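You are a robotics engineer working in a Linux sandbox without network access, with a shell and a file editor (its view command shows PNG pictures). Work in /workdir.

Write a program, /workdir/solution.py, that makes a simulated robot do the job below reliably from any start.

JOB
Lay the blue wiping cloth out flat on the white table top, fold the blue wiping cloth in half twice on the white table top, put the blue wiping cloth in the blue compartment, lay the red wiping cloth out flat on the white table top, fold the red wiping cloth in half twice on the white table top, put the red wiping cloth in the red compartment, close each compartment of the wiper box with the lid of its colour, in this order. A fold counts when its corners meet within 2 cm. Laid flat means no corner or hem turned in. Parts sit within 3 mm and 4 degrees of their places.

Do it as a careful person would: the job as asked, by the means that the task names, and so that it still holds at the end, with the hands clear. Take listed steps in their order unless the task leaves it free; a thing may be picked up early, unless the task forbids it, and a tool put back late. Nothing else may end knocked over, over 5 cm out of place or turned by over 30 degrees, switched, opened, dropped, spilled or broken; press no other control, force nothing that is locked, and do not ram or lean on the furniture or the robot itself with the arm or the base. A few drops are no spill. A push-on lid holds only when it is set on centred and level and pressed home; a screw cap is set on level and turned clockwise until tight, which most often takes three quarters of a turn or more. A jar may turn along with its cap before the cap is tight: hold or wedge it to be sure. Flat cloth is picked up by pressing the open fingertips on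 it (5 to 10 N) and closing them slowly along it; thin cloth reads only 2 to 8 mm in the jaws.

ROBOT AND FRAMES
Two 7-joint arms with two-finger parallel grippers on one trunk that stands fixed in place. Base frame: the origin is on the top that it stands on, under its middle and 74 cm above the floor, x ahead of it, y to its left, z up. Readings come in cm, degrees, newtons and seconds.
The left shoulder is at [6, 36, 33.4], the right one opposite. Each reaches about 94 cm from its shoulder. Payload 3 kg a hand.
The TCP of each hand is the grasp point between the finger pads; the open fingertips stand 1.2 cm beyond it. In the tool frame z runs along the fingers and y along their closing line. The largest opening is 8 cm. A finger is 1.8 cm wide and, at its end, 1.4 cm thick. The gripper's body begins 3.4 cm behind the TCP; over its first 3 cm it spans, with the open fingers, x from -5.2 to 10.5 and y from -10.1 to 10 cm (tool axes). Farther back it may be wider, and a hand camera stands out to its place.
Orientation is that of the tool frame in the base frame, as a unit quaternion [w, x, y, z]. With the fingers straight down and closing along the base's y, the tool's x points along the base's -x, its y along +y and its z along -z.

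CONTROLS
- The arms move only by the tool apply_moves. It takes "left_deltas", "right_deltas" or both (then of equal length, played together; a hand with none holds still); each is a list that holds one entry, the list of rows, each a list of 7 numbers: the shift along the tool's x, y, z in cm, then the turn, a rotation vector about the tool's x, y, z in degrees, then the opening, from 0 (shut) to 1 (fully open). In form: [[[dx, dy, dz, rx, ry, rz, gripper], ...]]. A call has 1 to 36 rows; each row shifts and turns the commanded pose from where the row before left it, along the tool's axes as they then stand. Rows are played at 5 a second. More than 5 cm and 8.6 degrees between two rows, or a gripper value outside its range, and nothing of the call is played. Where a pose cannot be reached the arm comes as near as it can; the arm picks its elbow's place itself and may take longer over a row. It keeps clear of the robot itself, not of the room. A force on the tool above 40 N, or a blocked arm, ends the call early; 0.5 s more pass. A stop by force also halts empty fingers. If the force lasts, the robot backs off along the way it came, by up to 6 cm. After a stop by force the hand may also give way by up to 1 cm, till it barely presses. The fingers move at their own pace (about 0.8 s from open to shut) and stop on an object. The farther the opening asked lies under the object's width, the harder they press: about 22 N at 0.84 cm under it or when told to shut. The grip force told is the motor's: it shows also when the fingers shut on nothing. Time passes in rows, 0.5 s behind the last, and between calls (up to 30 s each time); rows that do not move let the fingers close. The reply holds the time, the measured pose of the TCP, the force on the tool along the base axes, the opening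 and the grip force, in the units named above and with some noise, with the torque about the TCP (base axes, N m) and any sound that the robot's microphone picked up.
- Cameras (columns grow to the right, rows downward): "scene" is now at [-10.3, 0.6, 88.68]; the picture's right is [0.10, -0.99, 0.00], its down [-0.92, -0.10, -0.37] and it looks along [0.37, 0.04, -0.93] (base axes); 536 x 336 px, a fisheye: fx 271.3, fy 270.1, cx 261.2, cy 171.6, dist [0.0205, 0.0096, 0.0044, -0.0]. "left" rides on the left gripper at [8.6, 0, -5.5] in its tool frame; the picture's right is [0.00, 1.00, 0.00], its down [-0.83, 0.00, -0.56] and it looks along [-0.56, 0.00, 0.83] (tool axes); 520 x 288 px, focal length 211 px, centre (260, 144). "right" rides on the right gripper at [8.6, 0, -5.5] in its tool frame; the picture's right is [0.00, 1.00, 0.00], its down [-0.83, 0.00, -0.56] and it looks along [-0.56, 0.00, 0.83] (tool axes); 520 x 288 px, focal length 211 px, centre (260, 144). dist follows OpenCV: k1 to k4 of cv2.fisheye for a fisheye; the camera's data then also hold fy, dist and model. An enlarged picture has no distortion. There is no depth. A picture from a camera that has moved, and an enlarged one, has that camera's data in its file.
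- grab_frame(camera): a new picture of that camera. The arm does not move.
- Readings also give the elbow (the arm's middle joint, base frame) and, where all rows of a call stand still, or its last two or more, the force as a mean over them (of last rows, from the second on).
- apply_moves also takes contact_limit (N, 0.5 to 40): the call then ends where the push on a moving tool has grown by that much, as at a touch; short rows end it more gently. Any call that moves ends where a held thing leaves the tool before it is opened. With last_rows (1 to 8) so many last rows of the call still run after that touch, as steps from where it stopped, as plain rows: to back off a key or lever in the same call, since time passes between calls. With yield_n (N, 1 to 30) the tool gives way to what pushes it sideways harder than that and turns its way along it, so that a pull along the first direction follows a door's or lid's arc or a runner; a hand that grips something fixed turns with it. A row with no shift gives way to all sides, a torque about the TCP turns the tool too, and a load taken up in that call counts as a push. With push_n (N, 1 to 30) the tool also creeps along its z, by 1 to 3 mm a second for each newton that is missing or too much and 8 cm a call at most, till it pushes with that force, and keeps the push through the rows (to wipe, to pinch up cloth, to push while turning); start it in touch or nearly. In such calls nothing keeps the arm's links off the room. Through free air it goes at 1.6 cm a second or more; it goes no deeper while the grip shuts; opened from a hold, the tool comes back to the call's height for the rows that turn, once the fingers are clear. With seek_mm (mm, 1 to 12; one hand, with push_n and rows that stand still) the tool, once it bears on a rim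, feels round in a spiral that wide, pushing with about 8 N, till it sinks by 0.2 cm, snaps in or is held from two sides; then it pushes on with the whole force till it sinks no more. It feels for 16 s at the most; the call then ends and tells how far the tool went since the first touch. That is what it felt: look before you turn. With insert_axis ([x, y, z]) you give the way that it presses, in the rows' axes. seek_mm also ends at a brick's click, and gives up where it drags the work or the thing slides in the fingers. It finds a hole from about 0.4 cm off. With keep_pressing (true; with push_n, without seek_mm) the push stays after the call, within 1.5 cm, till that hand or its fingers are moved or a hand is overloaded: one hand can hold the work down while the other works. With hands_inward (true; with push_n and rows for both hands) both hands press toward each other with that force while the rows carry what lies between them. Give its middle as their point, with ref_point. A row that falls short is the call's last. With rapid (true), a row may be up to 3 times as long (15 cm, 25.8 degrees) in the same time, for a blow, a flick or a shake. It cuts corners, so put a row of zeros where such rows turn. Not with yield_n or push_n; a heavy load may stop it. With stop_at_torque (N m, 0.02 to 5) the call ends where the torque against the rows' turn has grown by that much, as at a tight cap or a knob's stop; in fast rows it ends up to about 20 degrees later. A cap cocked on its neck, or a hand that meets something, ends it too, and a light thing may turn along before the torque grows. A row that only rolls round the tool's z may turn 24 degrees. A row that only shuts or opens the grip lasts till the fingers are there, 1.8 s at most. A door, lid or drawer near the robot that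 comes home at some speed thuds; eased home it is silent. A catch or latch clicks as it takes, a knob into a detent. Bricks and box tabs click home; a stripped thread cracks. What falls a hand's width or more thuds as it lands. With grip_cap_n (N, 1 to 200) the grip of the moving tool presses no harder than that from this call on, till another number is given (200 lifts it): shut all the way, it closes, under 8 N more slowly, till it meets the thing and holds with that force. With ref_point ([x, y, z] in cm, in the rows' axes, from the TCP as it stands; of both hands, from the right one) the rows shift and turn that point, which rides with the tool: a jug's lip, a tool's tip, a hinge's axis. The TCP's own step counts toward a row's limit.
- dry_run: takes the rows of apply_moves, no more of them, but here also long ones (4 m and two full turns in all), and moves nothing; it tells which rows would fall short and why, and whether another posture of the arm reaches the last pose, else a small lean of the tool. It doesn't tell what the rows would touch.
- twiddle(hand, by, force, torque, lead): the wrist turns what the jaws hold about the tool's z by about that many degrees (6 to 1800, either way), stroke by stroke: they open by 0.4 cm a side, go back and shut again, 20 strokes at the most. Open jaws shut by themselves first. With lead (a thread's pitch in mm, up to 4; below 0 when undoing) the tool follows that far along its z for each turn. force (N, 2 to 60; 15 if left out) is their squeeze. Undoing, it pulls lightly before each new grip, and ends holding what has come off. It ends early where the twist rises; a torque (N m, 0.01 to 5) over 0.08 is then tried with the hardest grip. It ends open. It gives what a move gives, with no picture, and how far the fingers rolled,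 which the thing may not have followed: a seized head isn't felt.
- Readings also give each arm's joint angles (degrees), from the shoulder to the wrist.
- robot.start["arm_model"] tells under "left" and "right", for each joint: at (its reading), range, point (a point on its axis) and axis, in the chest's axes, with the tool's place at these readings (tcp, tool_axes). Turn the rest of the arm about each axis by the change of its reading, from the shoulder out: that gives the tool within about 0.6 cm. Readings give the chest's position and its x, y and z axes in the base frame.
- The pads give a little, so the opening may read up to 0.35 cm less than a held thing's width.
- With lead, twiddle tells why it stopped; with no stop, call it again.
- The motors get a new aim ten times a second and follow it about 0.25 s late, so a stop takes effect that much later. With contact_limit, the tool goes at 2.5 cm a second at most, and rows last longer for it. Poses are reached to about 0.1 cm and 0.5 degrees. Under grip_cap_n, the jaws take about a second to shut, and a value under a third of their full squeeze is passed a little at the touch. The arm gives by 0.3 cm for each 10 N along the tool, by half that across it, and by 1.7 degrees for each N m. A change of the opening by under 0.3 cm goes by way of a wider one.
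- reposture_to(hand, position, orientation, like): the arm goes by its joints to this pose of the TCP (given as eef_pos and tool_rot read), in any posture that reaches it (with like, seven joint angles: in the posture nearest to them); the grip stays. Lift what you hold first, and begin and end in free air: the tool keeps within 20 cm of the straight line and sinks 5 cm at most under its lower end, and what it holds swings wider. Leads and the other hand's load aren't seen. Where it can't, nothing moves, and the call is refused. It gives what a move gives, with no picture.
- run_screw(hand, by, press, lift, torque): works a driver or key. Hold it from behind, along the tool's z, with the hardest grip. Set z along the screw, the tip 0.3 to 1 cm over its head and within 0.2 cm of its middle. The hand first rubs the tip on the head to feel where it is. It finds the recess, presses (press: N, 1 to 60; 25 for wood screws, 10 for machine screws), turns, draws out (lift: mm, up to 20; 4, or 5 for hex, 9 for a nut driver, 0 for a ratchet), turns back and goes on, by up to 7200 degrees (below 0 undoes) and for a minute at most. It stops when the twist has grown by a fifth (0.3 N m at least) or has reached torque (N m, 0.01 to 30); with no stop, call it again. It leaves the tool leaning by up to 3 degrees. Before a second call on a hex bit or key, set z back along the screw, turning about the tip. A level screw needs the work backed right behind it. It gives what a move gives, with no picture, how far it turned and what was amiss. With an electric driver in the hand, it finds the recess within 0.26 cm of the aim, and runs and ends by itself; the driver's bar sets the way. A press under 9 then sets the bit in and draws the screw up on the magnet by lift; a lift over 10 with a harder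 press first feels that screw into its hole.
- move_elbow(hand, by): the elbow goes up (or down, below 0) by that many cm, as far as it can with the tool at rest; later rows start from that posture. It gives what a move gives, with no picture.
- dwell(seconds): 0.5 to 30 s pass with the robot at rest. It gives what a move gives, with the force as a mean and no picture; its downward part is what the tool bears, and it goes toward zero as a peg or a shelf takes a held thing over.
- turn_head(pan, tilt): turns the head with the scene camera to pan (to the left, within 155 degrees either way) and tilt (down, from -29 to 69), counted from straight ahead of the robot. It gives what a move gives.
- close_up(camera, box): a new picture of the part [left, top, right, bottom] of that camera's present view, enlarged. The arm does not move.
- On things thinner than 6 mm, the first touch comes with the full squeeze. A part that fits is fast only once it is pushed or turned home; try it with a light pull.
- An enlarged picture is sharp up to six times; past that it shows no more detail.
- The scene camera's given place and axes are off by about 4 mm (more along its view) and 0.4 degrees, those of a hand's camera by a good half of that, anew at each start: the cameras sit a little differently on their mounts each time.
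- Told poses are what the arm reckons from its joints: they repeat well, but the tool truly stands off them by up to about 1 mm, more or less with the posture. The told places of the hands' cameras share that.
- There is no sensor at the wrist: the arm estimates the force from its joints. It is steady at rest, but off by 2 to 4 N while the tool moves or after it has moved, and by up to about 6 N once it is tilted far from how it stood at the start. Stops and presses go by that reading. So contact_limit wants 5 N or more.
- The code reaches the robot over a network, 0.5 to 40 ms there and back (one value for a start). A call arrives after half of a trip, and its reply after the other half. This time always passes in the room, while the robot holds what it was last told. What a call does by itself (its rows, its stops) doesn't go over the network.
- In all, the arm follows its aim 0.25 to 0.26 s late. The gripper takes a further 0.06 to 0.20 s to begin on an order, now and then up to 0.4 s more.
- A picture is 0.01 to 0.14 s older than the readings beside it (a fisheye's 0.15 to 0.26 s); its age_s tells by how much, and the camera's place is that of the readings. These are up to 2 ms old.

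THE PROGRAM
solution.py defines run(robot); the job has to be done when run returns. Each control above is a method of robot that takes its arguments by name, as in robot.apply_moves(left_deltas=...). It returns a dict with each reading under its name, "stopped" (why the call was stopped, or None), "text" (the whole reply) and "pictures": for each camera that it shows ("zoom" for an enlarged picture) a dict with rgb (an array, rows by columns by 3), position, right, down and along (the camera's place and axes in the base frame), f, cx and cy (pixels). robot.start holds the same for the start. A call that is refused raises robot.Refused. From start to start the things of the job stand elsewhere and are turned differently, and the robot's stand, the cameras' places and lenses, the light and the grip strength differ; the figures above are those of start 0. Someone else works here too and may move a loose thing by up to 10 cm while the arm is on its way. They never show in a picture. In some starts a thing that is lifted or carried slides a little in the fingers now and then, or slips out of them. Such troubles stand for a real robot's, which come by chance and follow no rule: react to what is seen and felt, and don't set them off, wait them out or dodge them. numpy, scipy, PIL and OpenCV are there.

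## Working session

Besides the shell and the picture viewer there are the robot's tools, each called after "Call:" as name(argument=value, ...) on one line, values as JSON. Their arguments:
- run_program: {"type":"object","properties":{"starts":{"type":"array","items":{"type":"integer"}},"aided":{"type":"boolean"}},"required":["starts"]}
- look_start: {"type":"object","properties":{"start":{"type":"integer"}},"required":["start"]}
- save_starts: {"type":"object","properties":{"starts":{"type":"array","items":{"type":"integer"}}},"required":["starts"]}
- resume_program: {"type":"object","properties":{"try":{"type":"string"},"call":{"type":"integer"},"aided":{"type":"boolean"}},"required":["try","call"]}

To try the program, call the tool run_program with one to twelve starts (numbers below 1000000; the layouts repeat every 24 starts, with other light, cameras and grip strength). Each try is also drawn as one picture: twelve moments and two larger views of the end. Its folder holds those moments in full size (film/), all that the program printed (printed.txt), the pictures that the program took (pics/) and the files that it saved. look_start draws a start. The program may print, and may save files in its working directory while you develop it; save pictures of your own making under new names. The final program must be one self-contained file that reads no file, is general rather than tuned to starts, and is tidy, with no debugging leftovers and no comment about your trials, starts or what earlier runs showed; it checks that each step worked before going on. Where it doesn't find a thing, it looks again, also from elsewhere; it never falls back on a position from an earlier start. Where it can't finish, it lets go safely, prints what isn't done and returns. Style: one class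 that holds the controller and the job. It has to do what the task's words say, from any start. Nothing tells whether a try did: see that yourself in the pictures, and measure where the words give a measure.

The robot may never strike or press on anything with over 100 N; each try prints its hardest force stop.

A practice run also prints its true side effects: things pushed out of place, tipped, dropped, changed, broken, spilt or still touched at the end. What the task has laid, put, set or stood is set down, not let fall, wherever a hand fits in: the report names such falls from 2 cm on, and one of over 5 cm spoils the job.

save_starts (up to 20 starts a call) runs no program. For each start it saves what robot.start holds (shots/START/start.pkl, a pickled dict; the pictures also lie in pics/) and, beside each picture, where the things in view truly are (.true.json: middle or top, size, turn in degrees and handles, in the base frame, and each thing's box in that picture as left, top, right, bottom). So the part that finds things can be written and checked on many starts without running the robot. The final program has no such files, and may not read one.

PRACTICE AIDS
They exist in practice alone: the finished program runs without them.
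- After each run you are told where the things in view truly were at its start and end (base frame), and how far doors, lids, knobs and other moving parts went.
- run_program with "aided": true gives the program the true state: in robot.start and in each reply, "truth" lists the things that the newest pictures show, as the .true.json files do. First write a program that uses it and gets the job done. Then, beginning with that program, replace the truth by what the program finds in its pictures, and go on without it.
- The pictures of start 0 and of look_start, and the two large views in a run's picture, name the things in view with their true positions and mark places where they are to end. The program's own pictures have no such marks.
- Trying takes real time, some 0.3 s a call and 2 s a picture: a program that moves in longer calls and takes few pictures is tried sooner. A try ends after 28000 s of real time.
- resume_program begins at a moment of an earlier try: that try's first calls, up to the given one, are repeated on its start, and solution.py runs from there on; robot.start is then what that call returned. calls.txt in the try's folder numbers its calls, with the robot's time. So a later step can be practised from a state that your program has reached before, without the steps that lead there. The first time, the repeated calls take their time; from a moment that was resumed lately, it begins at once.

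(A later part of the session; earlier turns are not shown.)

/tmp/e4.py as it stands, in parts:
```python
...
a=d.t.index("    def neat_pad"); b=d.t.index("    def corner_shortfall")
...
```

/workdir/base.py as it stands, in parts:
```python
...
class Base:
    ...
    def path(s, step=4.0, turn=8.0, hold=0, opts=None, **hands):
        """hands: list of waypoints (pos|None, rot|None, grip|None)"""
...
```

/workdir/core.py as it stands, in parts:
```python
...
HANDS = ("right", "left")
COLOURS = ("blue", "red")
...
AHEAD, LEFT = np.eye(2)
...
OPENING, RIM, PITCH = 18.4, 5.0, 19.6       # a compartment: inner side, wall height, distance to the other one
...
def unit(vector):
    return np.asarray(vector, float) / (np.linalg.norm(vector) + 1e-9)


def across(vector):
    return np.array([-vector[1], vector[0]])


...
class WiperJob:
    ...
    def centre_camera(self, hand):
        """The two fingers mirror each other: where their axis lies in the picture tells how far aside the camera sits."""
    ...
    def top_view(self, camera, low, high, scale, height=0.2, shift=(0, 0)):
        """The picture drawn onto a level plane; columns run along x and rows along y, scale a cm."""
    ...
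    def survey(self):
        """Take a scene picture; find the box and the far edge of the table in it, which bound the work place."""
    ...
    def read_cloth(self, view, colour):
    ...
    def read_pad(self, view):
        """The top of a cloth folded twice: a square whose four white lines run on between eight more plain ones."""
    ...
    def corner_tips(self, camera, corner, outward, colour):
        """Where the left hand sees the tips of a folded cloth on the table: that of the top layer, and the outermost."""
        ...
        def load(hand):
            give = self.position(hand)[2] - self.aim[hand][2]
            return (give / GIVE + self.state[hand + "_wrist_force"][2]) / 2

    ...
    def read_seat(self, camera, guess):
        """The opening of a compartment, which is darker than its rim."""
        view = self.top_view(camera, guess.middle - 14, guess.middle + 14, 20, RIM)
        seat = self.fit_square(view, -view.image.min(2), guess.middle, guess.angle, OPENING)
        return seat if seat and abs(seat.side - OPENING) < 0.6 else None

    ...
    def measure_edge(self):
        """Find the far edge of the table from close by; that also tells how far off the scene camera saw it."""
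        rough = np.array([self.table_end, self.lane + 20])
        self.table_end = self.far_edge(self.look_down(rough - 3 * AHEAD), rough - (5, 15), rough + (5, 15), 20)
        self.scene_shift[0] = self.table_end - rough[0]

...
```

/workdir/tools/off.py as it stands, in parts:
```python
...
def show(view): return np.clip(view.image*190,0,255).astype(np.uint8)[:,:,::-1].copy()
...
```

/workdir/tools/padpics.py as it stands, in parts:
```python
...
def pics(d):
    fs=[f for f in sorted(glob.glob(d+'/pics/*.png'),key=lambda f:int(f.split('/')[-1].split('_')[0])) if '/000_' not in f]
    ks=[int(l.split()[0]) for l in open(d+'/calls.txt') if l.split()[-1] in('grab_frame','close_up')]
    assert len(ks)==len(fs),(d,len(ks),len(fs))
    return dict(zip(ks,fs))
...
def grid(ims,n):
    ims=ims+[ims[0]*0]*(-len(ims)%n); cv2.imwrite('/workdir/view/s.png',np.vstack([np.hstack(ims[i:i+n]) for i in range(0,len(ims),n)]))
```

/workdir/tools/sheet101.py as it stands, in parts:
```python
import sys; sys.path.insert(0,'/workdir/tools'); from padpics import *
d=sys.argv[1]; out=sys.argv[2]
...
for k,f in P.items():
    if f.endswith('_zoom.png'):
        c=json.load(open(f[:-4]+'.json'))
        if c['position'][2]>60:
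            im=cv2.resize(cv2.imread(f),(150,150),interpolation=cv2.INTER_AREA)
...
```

View /workdir/view/a.png

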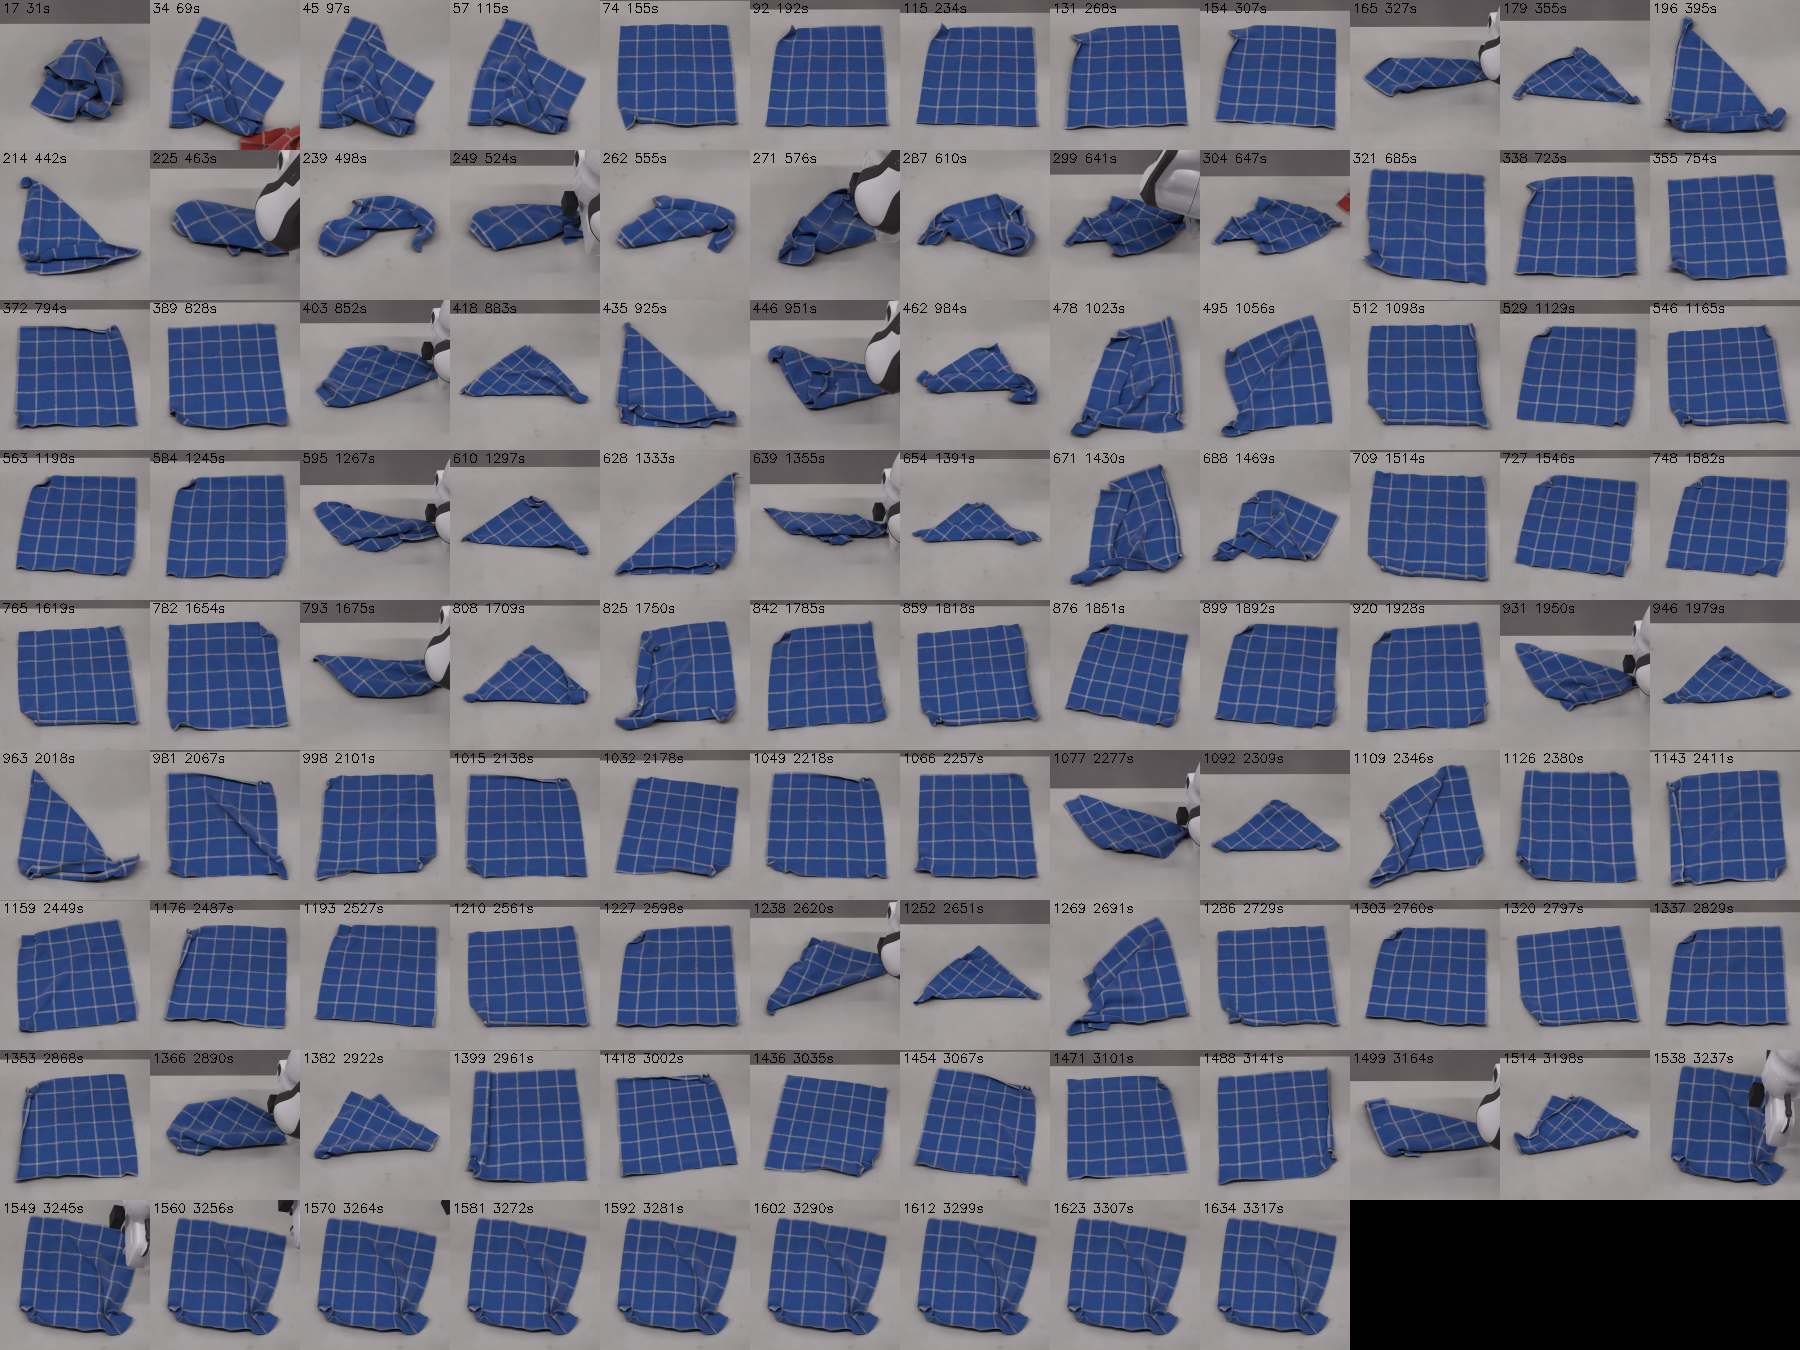

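View /workdir/view/b.png

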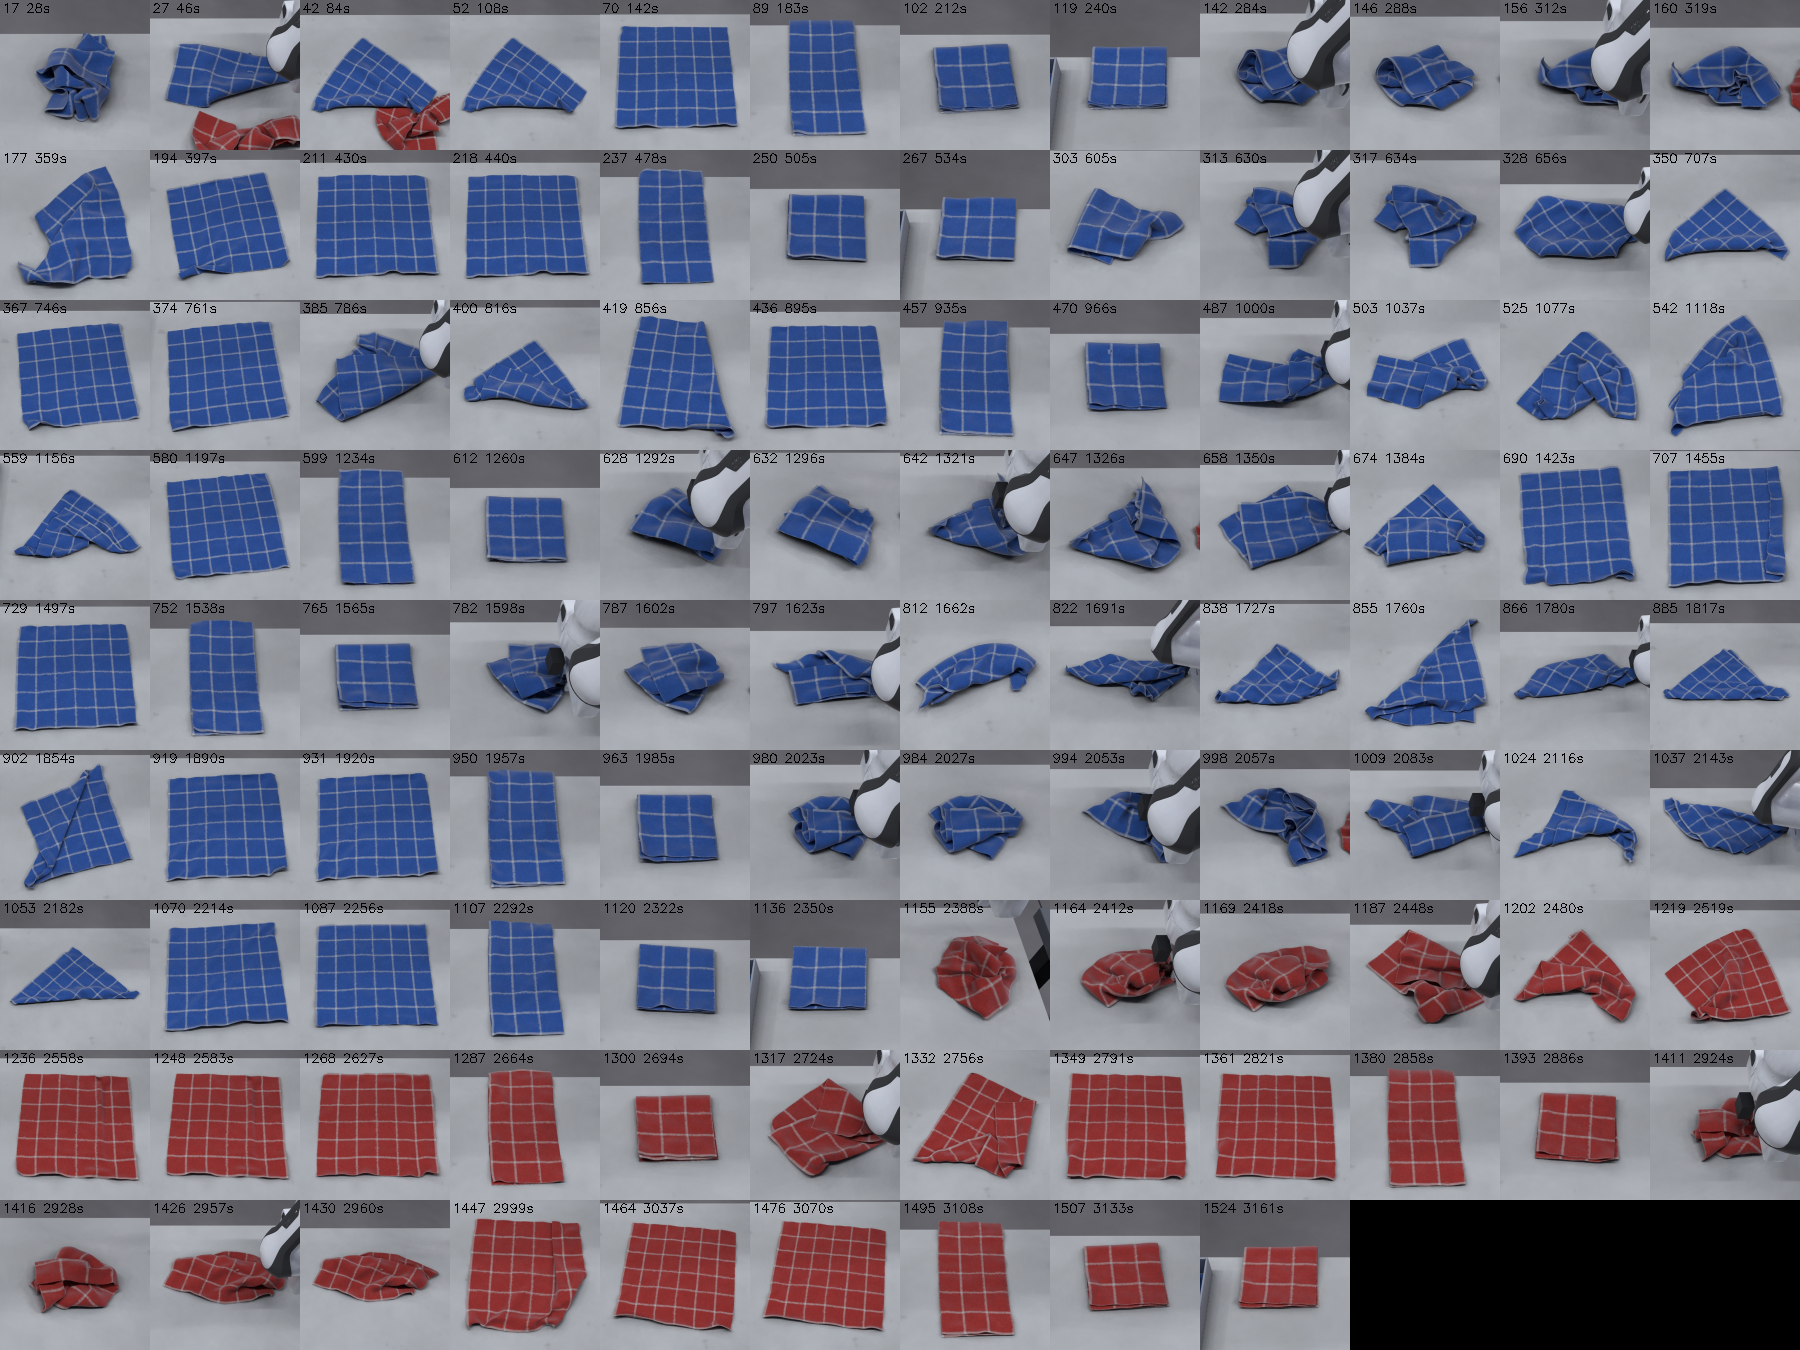

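```bash
cd /workdir && cat > tools/pad101.py <<'E'
import sys; sys.path.insert(0,'/workdir/tools'); from padpics import *
import pickle
class F(WiperJob):
    def __init__(s,P):
        s.P=P; s.ks=list(P); s.i=0; s.scene_shift=np.zeros(2); s.table_end=62; s.hand_errors={h:np.zeros(3) for h in HANDS}; s.zs=[]
    def picture(s,name,box=None):
        f=s.P[s.ks[s.i]]; s.i+=1
        assert f.endswith('_zoom.png' if box is not None else f'_{name}.png'),f
        c=load(f); c['position']=c['position']+s.hand_errors.get(name,np.zeros(3))@[c[k] for k in('right','down','along')]
        if box is not None: s.zs.append(c['rgb'][:,:,::-1])
        return c
    def look_down(s,*a,**k): return s.picture('left')
    def look_aslant(s,h,*a): return s.picture(h)
    def corner_gap(s,pad,above):
        outward = unit(across(pad.way) - pad.way)
        corner = pad.middle + 10.3 * outward
        first = s.corner_tips(above, corner, outward, pad.colour)
        aslant = s.look_aslant("left", corner, outward)
        second = s.corner_tips(aslant, corner, outward, pad.colour)
        if len(first + second) < 4: return np.full(3,np.inf)
        slopes = [(camera["position"][:2] - corner) / camera["position"][2] for camera in (above, aslant)]
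        height = (first[0] - second[0]) @ outward / ((slopes[1] - slopes[0]) @ outward) + 0.15
        return np.array([*(second[0] + height * slopes[1] - second[1]), height])
ims=[]
for d in sys.argv[1:]:
    P=pics(d); j=F(P)
    # calibration
    try:
        j.seats={}; j.table_end=None; j.survey(); 
        for hand in HANDS:
            c=load(P[j.ks[j.i]]); 
            tool=c['position']+np.array([0,-8.6*-0.83+5.5*-0.56,-8.6*-0.56+5.5*0.83])@[c[k] for k in('right','down','along')]
            j.position=lambda h:tool; j.centre_camera(hand)
        seat=j.read_seat(j.picture('left'),j.seats['blue']); cameras=[j.picture('left') for _ in range(2)]
        seen=[j.read_seat(c,seat) for c in cameras]
        error = (seen[1].middle - seen[0].middle) / 2
        nearer = (cameras[0]["position"][2] - RIM) * (1 - 2 * OPENING / (seen[0].side + seen[1].side))
        j.hand_errors["left"] += [error @ cameras[0]["right"][:2], error @ cameras[0]["down"][:2], nearer]
        j.measure_edge()
    except Exception as e: print('cal',repr(e))
    print(d,j.hand_errors['left'].round(2),round(j.table_end,1))
    for n,k in enumerate(j.ks[:-3]):
        f=P[k]
        if f.endswith('_left.png') and P[j.ks[n-1]].endswith('_zoom.png') and P[j.ks[n-2]].endswith('_scene.png'):
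            c=load(f)
            if c['along'][2]>-0.98: continue
            for col in COLOURS:
                j.i=n; above=j.picture('left'); m=c['position'][:2]
                view=j.top_view(above,m-13,m+13,10,0.9)
                pad=j.read_cloth(view,col) and view.area<300 and view.area>150 and j.read_pad(view)
                if not pad: continue
                pad.way = max(*pad.axes, *-pad.axes, key=lambda axis: axis @ AHEAD)
                places = (view.outline - pad.middle) @ np.transpose([pad.way, across(pad.way)])
                g=None; j.zs=[]
                if P[j.ks[n+1]].endswith('_zoom.png'): g=j.corner_gap(pad,above)
                print('  ',k,col,'max',places.max(0).round(2),'min',places.min(0).round(2),'gap',None if g is None else (g.round(2),round(np.linalg.norm(g),2)))
                row=[cv2.resize(up(show(view)),(200,200))]+[cv2.resize(z,(200,200),interpolation=cv2.INTER_AREA) for z in j.zs]
                row+= [row[0]*0]*(3-len(row)); im=np.hstack(row); cv2.putText(im,f'{d[-4:]} {k} {0 if g is None else np.linalg.norm(g):.2f}',(2,14),0,0.5,(0,0,0),1); ims.append(im)
grid(ims,3)
E
time python3 tools/pad101.py runs/101_start7218; sed -n 1514,1575p runs/101_start7204/calls.txt
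```

```text
runs/101_start7218 [ 0.12  0.13 -0.54] 62.0
   104 blue max [7.04 7.29] min [-7.41 -7.35] gap (array([-0.27, -0.4 ,  1.68]), np.float64(1.75))
   121 blue max [6.99 7.24] min [-7.39 -7.44] gap (array([-0.24, -0.44,  1.71]), np.float64(1.78))
   252 blue max [7.05 7.38] min [-7.27 -7.24] gap (array([-0.19, -0.2 ,  1.24]), np.float64(1.27))
   269 blue max [7.12 7.26] min [-7.22 -7.15] gap (array([-0.25, -0.31,  1.26]), np.float64(1.32))
   472 blue max [7.3  7.42] min [-7.55 -7.29] gap (array([0.82, 0.15, 2.15]), np.float64(2.31))
   614 blue max [7.05 7.21] min [-7.26 -7.2 ] gap (array([-0.06, -0.36,  1.85]), np.float64(1.88))
   767 blue max [6.8  7.35] min [-7.74 -7.15] gap (array([ 0.4 , -0.4 ,  2.02]), np.float64(2.1))
   965 blue max [6.99 7.46] min [-7.97 -7.08] gap (array([ 0.02, -0.73,  1.84]), np.float64(1.98))
   1122 blue max [7.48 7.34] min [-7.34 -7.43] gap (array([-0.44,  0.05,  1.48]), np.float64(1.55))
   1138 blue max [7.51 7.3 ] min [-7.36 -7.5 ] gap (array([-0.57, -0.18,  1.47]), np.float64(1.59))
   1302 red max [6.69 7.35] min [-7.79 -7.54] gap (array([0.58, 0.14, 1.89]), np.float64(1.98))
   1395 red max [7.31 7.27] min [-7.56 -7.7 ] gap (array([ 0.87, -0.05,  2.1 ]), np.float64(2.27))
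   1509 red max [6.96 7.32] min [-7.62 -7.24] gap (array([-0.01, -0.29,  1.3 ]), np.float64(1.33))
   1526 red max [7.02 7.27] min [-7.63 -7.26] gap (array([ 0.15, -0.19,  1.39]), np.float64(1.42))
1514 3197.8 s close_up
1515 3201.8 s apply_moves
1516 3201.8 s grab_frame
1517 3201.8 s grab_frame
1518 3203.1 s apply_moves
1519 3204.2 s apply_moves
1520 3204.9 s apply_moves
1521 3205.5 s apply_moves
1522 3206.2 s apply_moves
1523 3207.0 s apply_moves
1524 3208.4 s apply_moves
1525 3212.4 s apply_moves
1526 3213.1 s apply_moves
1527 3217.3 s apply_moves
1528 3222.7 s apply_moves
1529 3224.8 s apply_moves
1530 3226.4 s apply_moves
1531 3227.1 s apply_moves
1532 3228.3 s apply_moves
1533 3229.2 s apply_moves
1534 3230.3 s apply_moves
1535 3234.2 s apply_moves
1536 3237.1 s reposture_to
1537 3237.1 s grab_frame
1538 3237.1 s close_up
1539 3238.0 s apply_moves
1540 3238.7 s apply_moves
1541 3239.6 s apply_moves
1542 3240.8 s apply_moves
1543 3241.7 s apply_moves
1544 3242.4 s apply_moves
1545 3243.3 s apply_moves
1546 3244.0 s apply_moves
1547 3245.1 s apply_moves
1548 3245.1 s grab_frame
1549 3245.1 s close_up
1550 3246.1 s apply_moves
1551 3246.8 s apply_moves
1552 3247.7 s apply_moves
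1553 3249.6 s apply_moves
1554 3251.3 s apply_moves
1555 3252.0 s apply_moves
1556 3252.9 s apply_moves
1557 3253.6 s apply_moves
1558 3255.5 s apply_moves
1559 3255.5 s grab_frame
1560 3255.5 s close_up
1561 3256.4 s apply_moves
1562 3257.2 s apply_moves
1563 3258.1 s apply_moves
1564 3259.4 s apply_moves
1565 3260.5 s apply_moves
1566 3262.1 s apply_moves
1567 3262.8 s apply_moves
1568 3263.7 s apply_moves
1569 3263.7 s grab_frame
1570 3263.7 s close_up
1571 3264.7 s apply_moves
1572 3265.4 s apply_moves
1573 3266.3 s apply_moves
1574 3267.9 s apply_moves
1575 3268.8 s apply_moves
real	0m1.725s
user	0m1.706s
sys	0m0.114s
```

View /workdir/view/s.png

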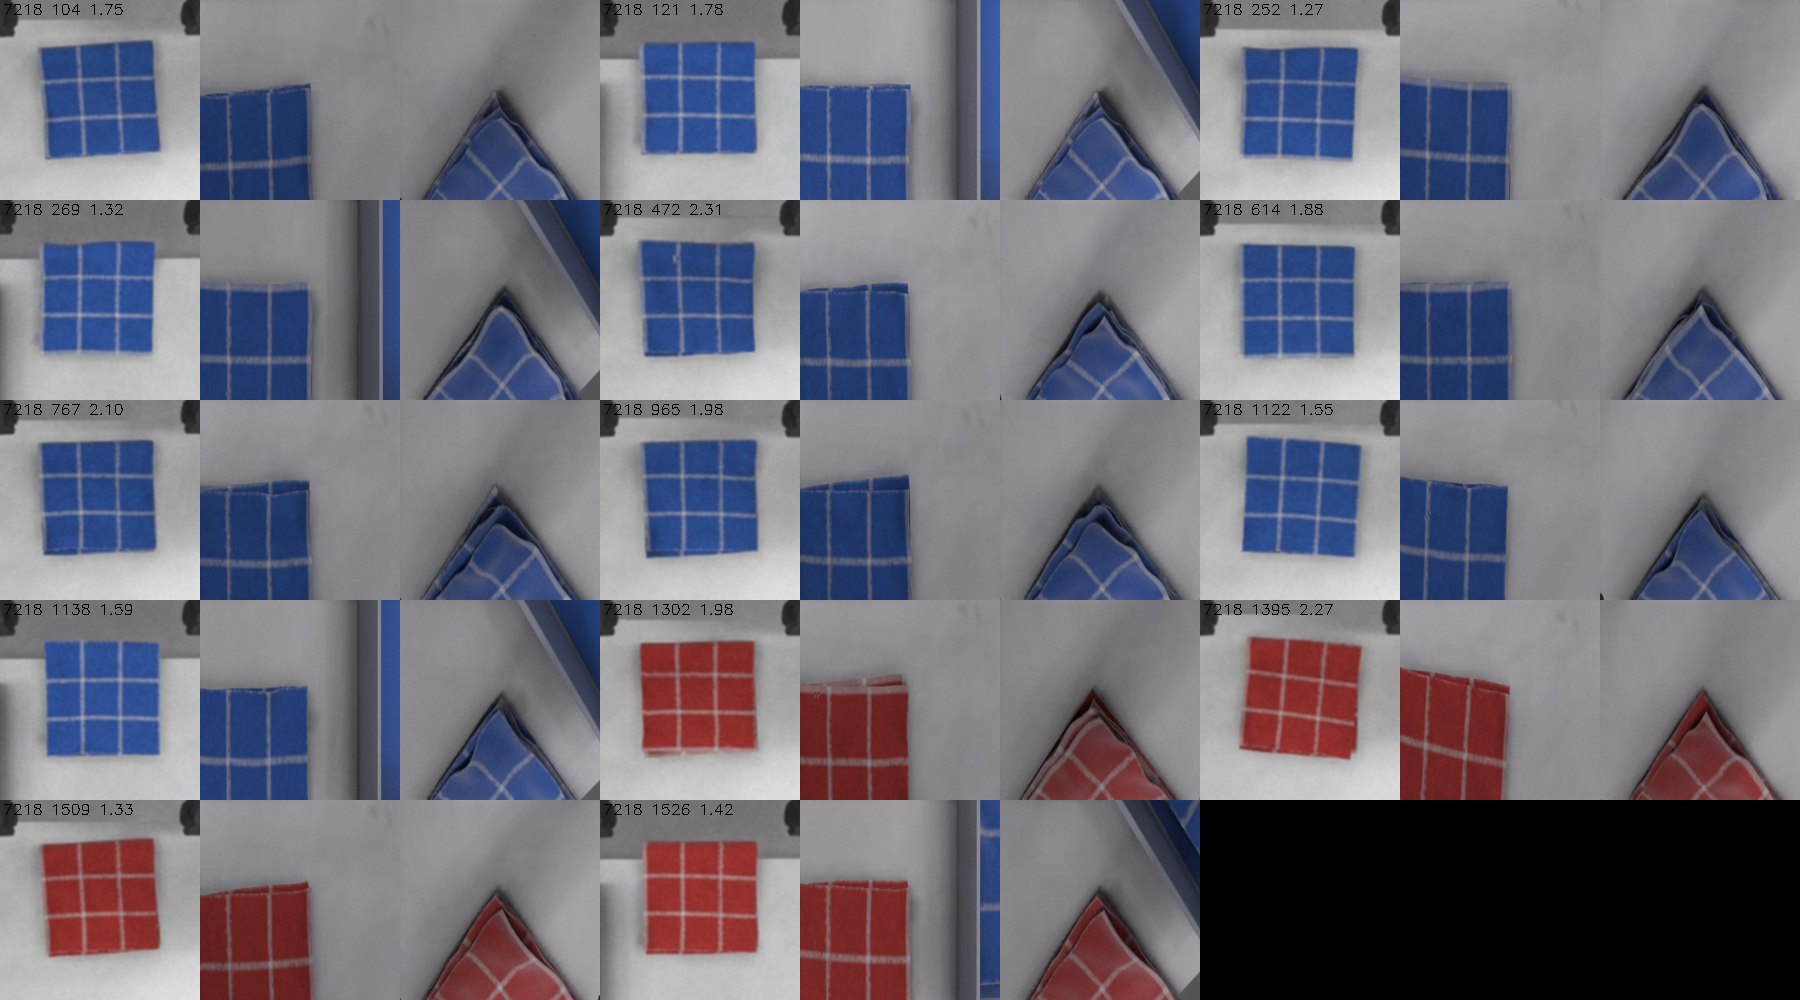

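```bash
cd /workdir && python3 tools/pad101.py $(ls -d runs/101_* | grep -v 7218 | grep -v 7204) | sed 's/np.float64//; s/array//'; cp view/s.png view/c.png; python3 - <<'E'
import sys; sys.path.insert(0,'/workdir/tools'); from padpics import *
P=pics('runs/101_start7204')
ks=[k for k in P if 74<=k<=156]
print([(k,P[k].split('_')[-1]) for k in ks])
ims=[cv2.resize(cv2.imread(P[k]),(450,450)) for k in (74,92,115,131)]
row1=np.hstack(ims)
hs=[cv2.resize(cv2.imread(P[k]),(600,332)) for k in ks if P[k].endswith(('left.png','right.png'))][:6]
sc=[cv2.resize(cv2.imread(P[k]),(600,376)) for k in (1537,1548,1633)]
cv2.imwrite('view/a.png',np.vstack([row1,np.hstack(hs[:3]),np.hstack(hs[3:6]),np.hstack(sc)]))
E
grep -l "def pat\|def iron\|def tamp" old/* | head; ls old | tail -5
```

```text
runs/101_start7200 [-0.02  0.09  0.16] 62.0
   123 blue max [6.97 7.32] min [-7.38 -7.51] gap (([-0.19,  0.14,  1.33]), (1.35))
   139 blue max [7.01 7.29] min [-7.3  -7.51] gap (([-0.23,  0.06,  1.34]), (1.36))
   256 red max [7.03 7.48] min [-7.18 -7.13] gap (([ 0.23, -0.1 ,  1.47]), (1.49))
   272 red max [6.98 7.39] min [-7.22 -7.12] gap (([ 0.18, -0.2 ,  1.46]), (1.49))
runs/101_start7202 [0.05 0.21 0.53] 62.2
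   150 blue max [7.04 7.25] min [-7.37 -7.51] gap (([-0.19,  0.23,  1.39]), (1.42))
   167 blue max [7.17 7.29] min [-7.34 -7.52] gap (([-0.21,  0.16,  1.33]), (1.36))
   290 red max [7.24 7.33] min [-7.27 -7.18] gap (([-0.07, -0.29,  1.56]), (1.59))
   307 red max [7.25 7.23] min [-7.28 -7.23] gap (([ 0.08, -0.12,  1.57]), (1.58))
runs/101_start7206 [0.09 0.26 0.41] 62.1
   102 blue max [7.1  7.45] min [-7.3  -7.15] gap (([-0.4 , -0.34,  0.96]), (1.09))
   118 blue max [7.19 7.23] min [-7.23 -7.12] gap (([-0.37, -0.38,  0.99]), (1.13))
   247 red max [7.1  7.39] min [-7.27 -7.26] gap (([-0.08, -0.17,  0.84]), (0.86))
   263 red max [7.12 7.32] min [-7.24 -7.19] gap (([-0.13, -0.22,  0.83]), (0.86))
runs/101_start7208 [-0.06 -0.12  0.44] 62.0
   241 blue max [7.02 7.43] min [-7.27 -7.83] gap (([0.94, 0.7 , 1.5 ]), (1.9))
   343 blue max [6.95 7.3 ] min [-7.45 -7.6 ] gap (([0.23, 0.46, 1.14]), (1.25))
   360 blue max [6.93 7.18] min [-7.39 -7.53] gap (([0.21, 0.36, 1.05]), (1.13))
   477 red max [7.24 7.26] min [-7.34 -7.4 ] gap (([-0.09, -0.13,  1.35]), (1.36))
   494 red max [7.3  7.25] min [-7.34 -7.35] gap (([-0.03, -0.07,  1.34]), (1.34))
runs/101_start7210 [ 0.13  0.19 -0.29] 62.0
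   156 blue max [7.05 7.42] min [-7.29 -7.3 ] gap (([-0.1 ,  0.02,  1.13]), (1.13))
   172 blue max [7.25 7.13] min [-7.17 -7.28] gap (([-0.16, -0.07,  1.09]), (1.11))
   324 red max [7.21 7.28] min [-7.29 -7.29] gap (([-0.14, -0.19,  1.37]), (1.39))
   341 red max [7.27 7.23] min [-7.18 -7.33] gap (([-0.22, -0.28,  1.45]), (1.49))
runs/101_start7212 [0.02 0.33 0.06] 61.8
   110 blue max [6.55 7.34] min [-7.72 -7.17] gap (([0.4 , 0.05, 1.01]), (1.09))
   126 blue max [6.62 7.23] min [-7.64 -7.17] gap (([0.43, 0.01, 1.04]), (1.13))
   235 red max [7.5  7.36] min [-7.2 -7.6] gap (([-0.46,  0.25,  1.05]), (1.17))
   252 red max [7.44 7.27] min [-7.17 -7.54] gap (([-0.45,  0.13,  1.03]), (1.13))
runs/101_start7214 [-0.02 -0.08  0.03] 61.9
   134 blue max [6.62 7.31] min [-7.39 -7.71] gap (([0.41, 0.61, 1.11]), (1.33))
   149 blue max [6.64 7.23] min [-7.28 -7.75] gap (([0.41, 0.57, 1.11]), (1.31))
   330 red max [7.12 7.45] min [-7.28 -7.5 ] gap (([-0.17, -0.14,  1.13]), (1.15))
   346 red max [7.13 7.44] min [-7.17 -7.54] gap (([-0.18, -0.22,  1.17]), (1.21))
runs/101_start7216 [0.33 0.07 0.38] 62.0
   173 blue max [6.98 7.25] min [-7.26 -7.83] gap (([0.5 , 0.71, 1.44]), (1.68))
   190 blue max [6.94 7.24] min [-7.27 -7.93] gap (([0.47, 0.6 , 1.41]), (1.61))
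   309 red max [7.21 7.29] min [-7.34 -8.17] gap (([-0.33,  0.26,  1.95]), (2.0))
   466 red max [7.31 7.52] min [-7.25 -7.48] gap (([0.52, 0.27, 1.32]), (1.44))
   483 red max [7.39 7.52] min [-7.1 -7.5] gap (([0.42, 0.32, 1.35]), (1.45))
runs/101_start7220 [-0.27  0.15  0.23] 62.0
   121 blue max [6.57 7.42] min [-7.54 -7.11] gap (([ 0.12, -0.12,  0.99]), (1.0))
   138 blue max [6.48 7.26] min [-7.54 -7.06] gap (([ 0.28, -0.16,  0.96]), (1.01))
   241 red max [6.93 7.52] min [-7.38 -7.73] gap (([0.31, 0.01, 1.25]), (1.28))
   256 red max [7.05 7.39] min [-7.18 -7.79] gap (([ 0.28, -0.08,  1.19]), (1.23))
runs/101_start7222 [ 0.17 -0.11 -0.27] 62.0
   110 blue max [7.22 7.31] min [-7.28 -7.51] gap (([-0.33,  0.02,  1.78]), (1.81))
   261 blue max [6.86 7.34] min [-7.96 -7.42] gap (([0.74, 0.08, 1.8 ]), (1.94))
   383 blue max [6.71 7.32] min [-7.72 -7.43] gap (([0.74, 0.32, 1.44]), (1.65))
   400 blue max [6.77 7.35] min [-7.74 -7.66] gap (([0.68, 0.28, 1.4 ]), (1.58))
   509 red max [7.24 7.36] min [-7.27 -7.23] gap (([-0.2 , -0.14,  1.  ]), (1.03))
   525 red max [7.25 7.39] min [-7.26 -7.21] gap (([-0.25, -0.21,  1.02]), (1.07))
[(74, 'zoom.png'), (76, 'right.png'), (77, 'left.png'), (91, 'scene.png'), (92, 'zoom.png'), (94, 'right.png'), (95, 'left.png'), (114, 'scene.png'), (115, 'zoom.png'), (117, 'right.png'), (118, 'left.png'), (130, 'scene.png'), (131, 'zoom.png'), (133, 'right.png'), (134, 'left.png'), (153, 'scene.png'), (154, 'zoom.png')]
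old/base.py
core_0520.py
core_0730.py
dev_0240.py
dev_0420.py
exp.py
```

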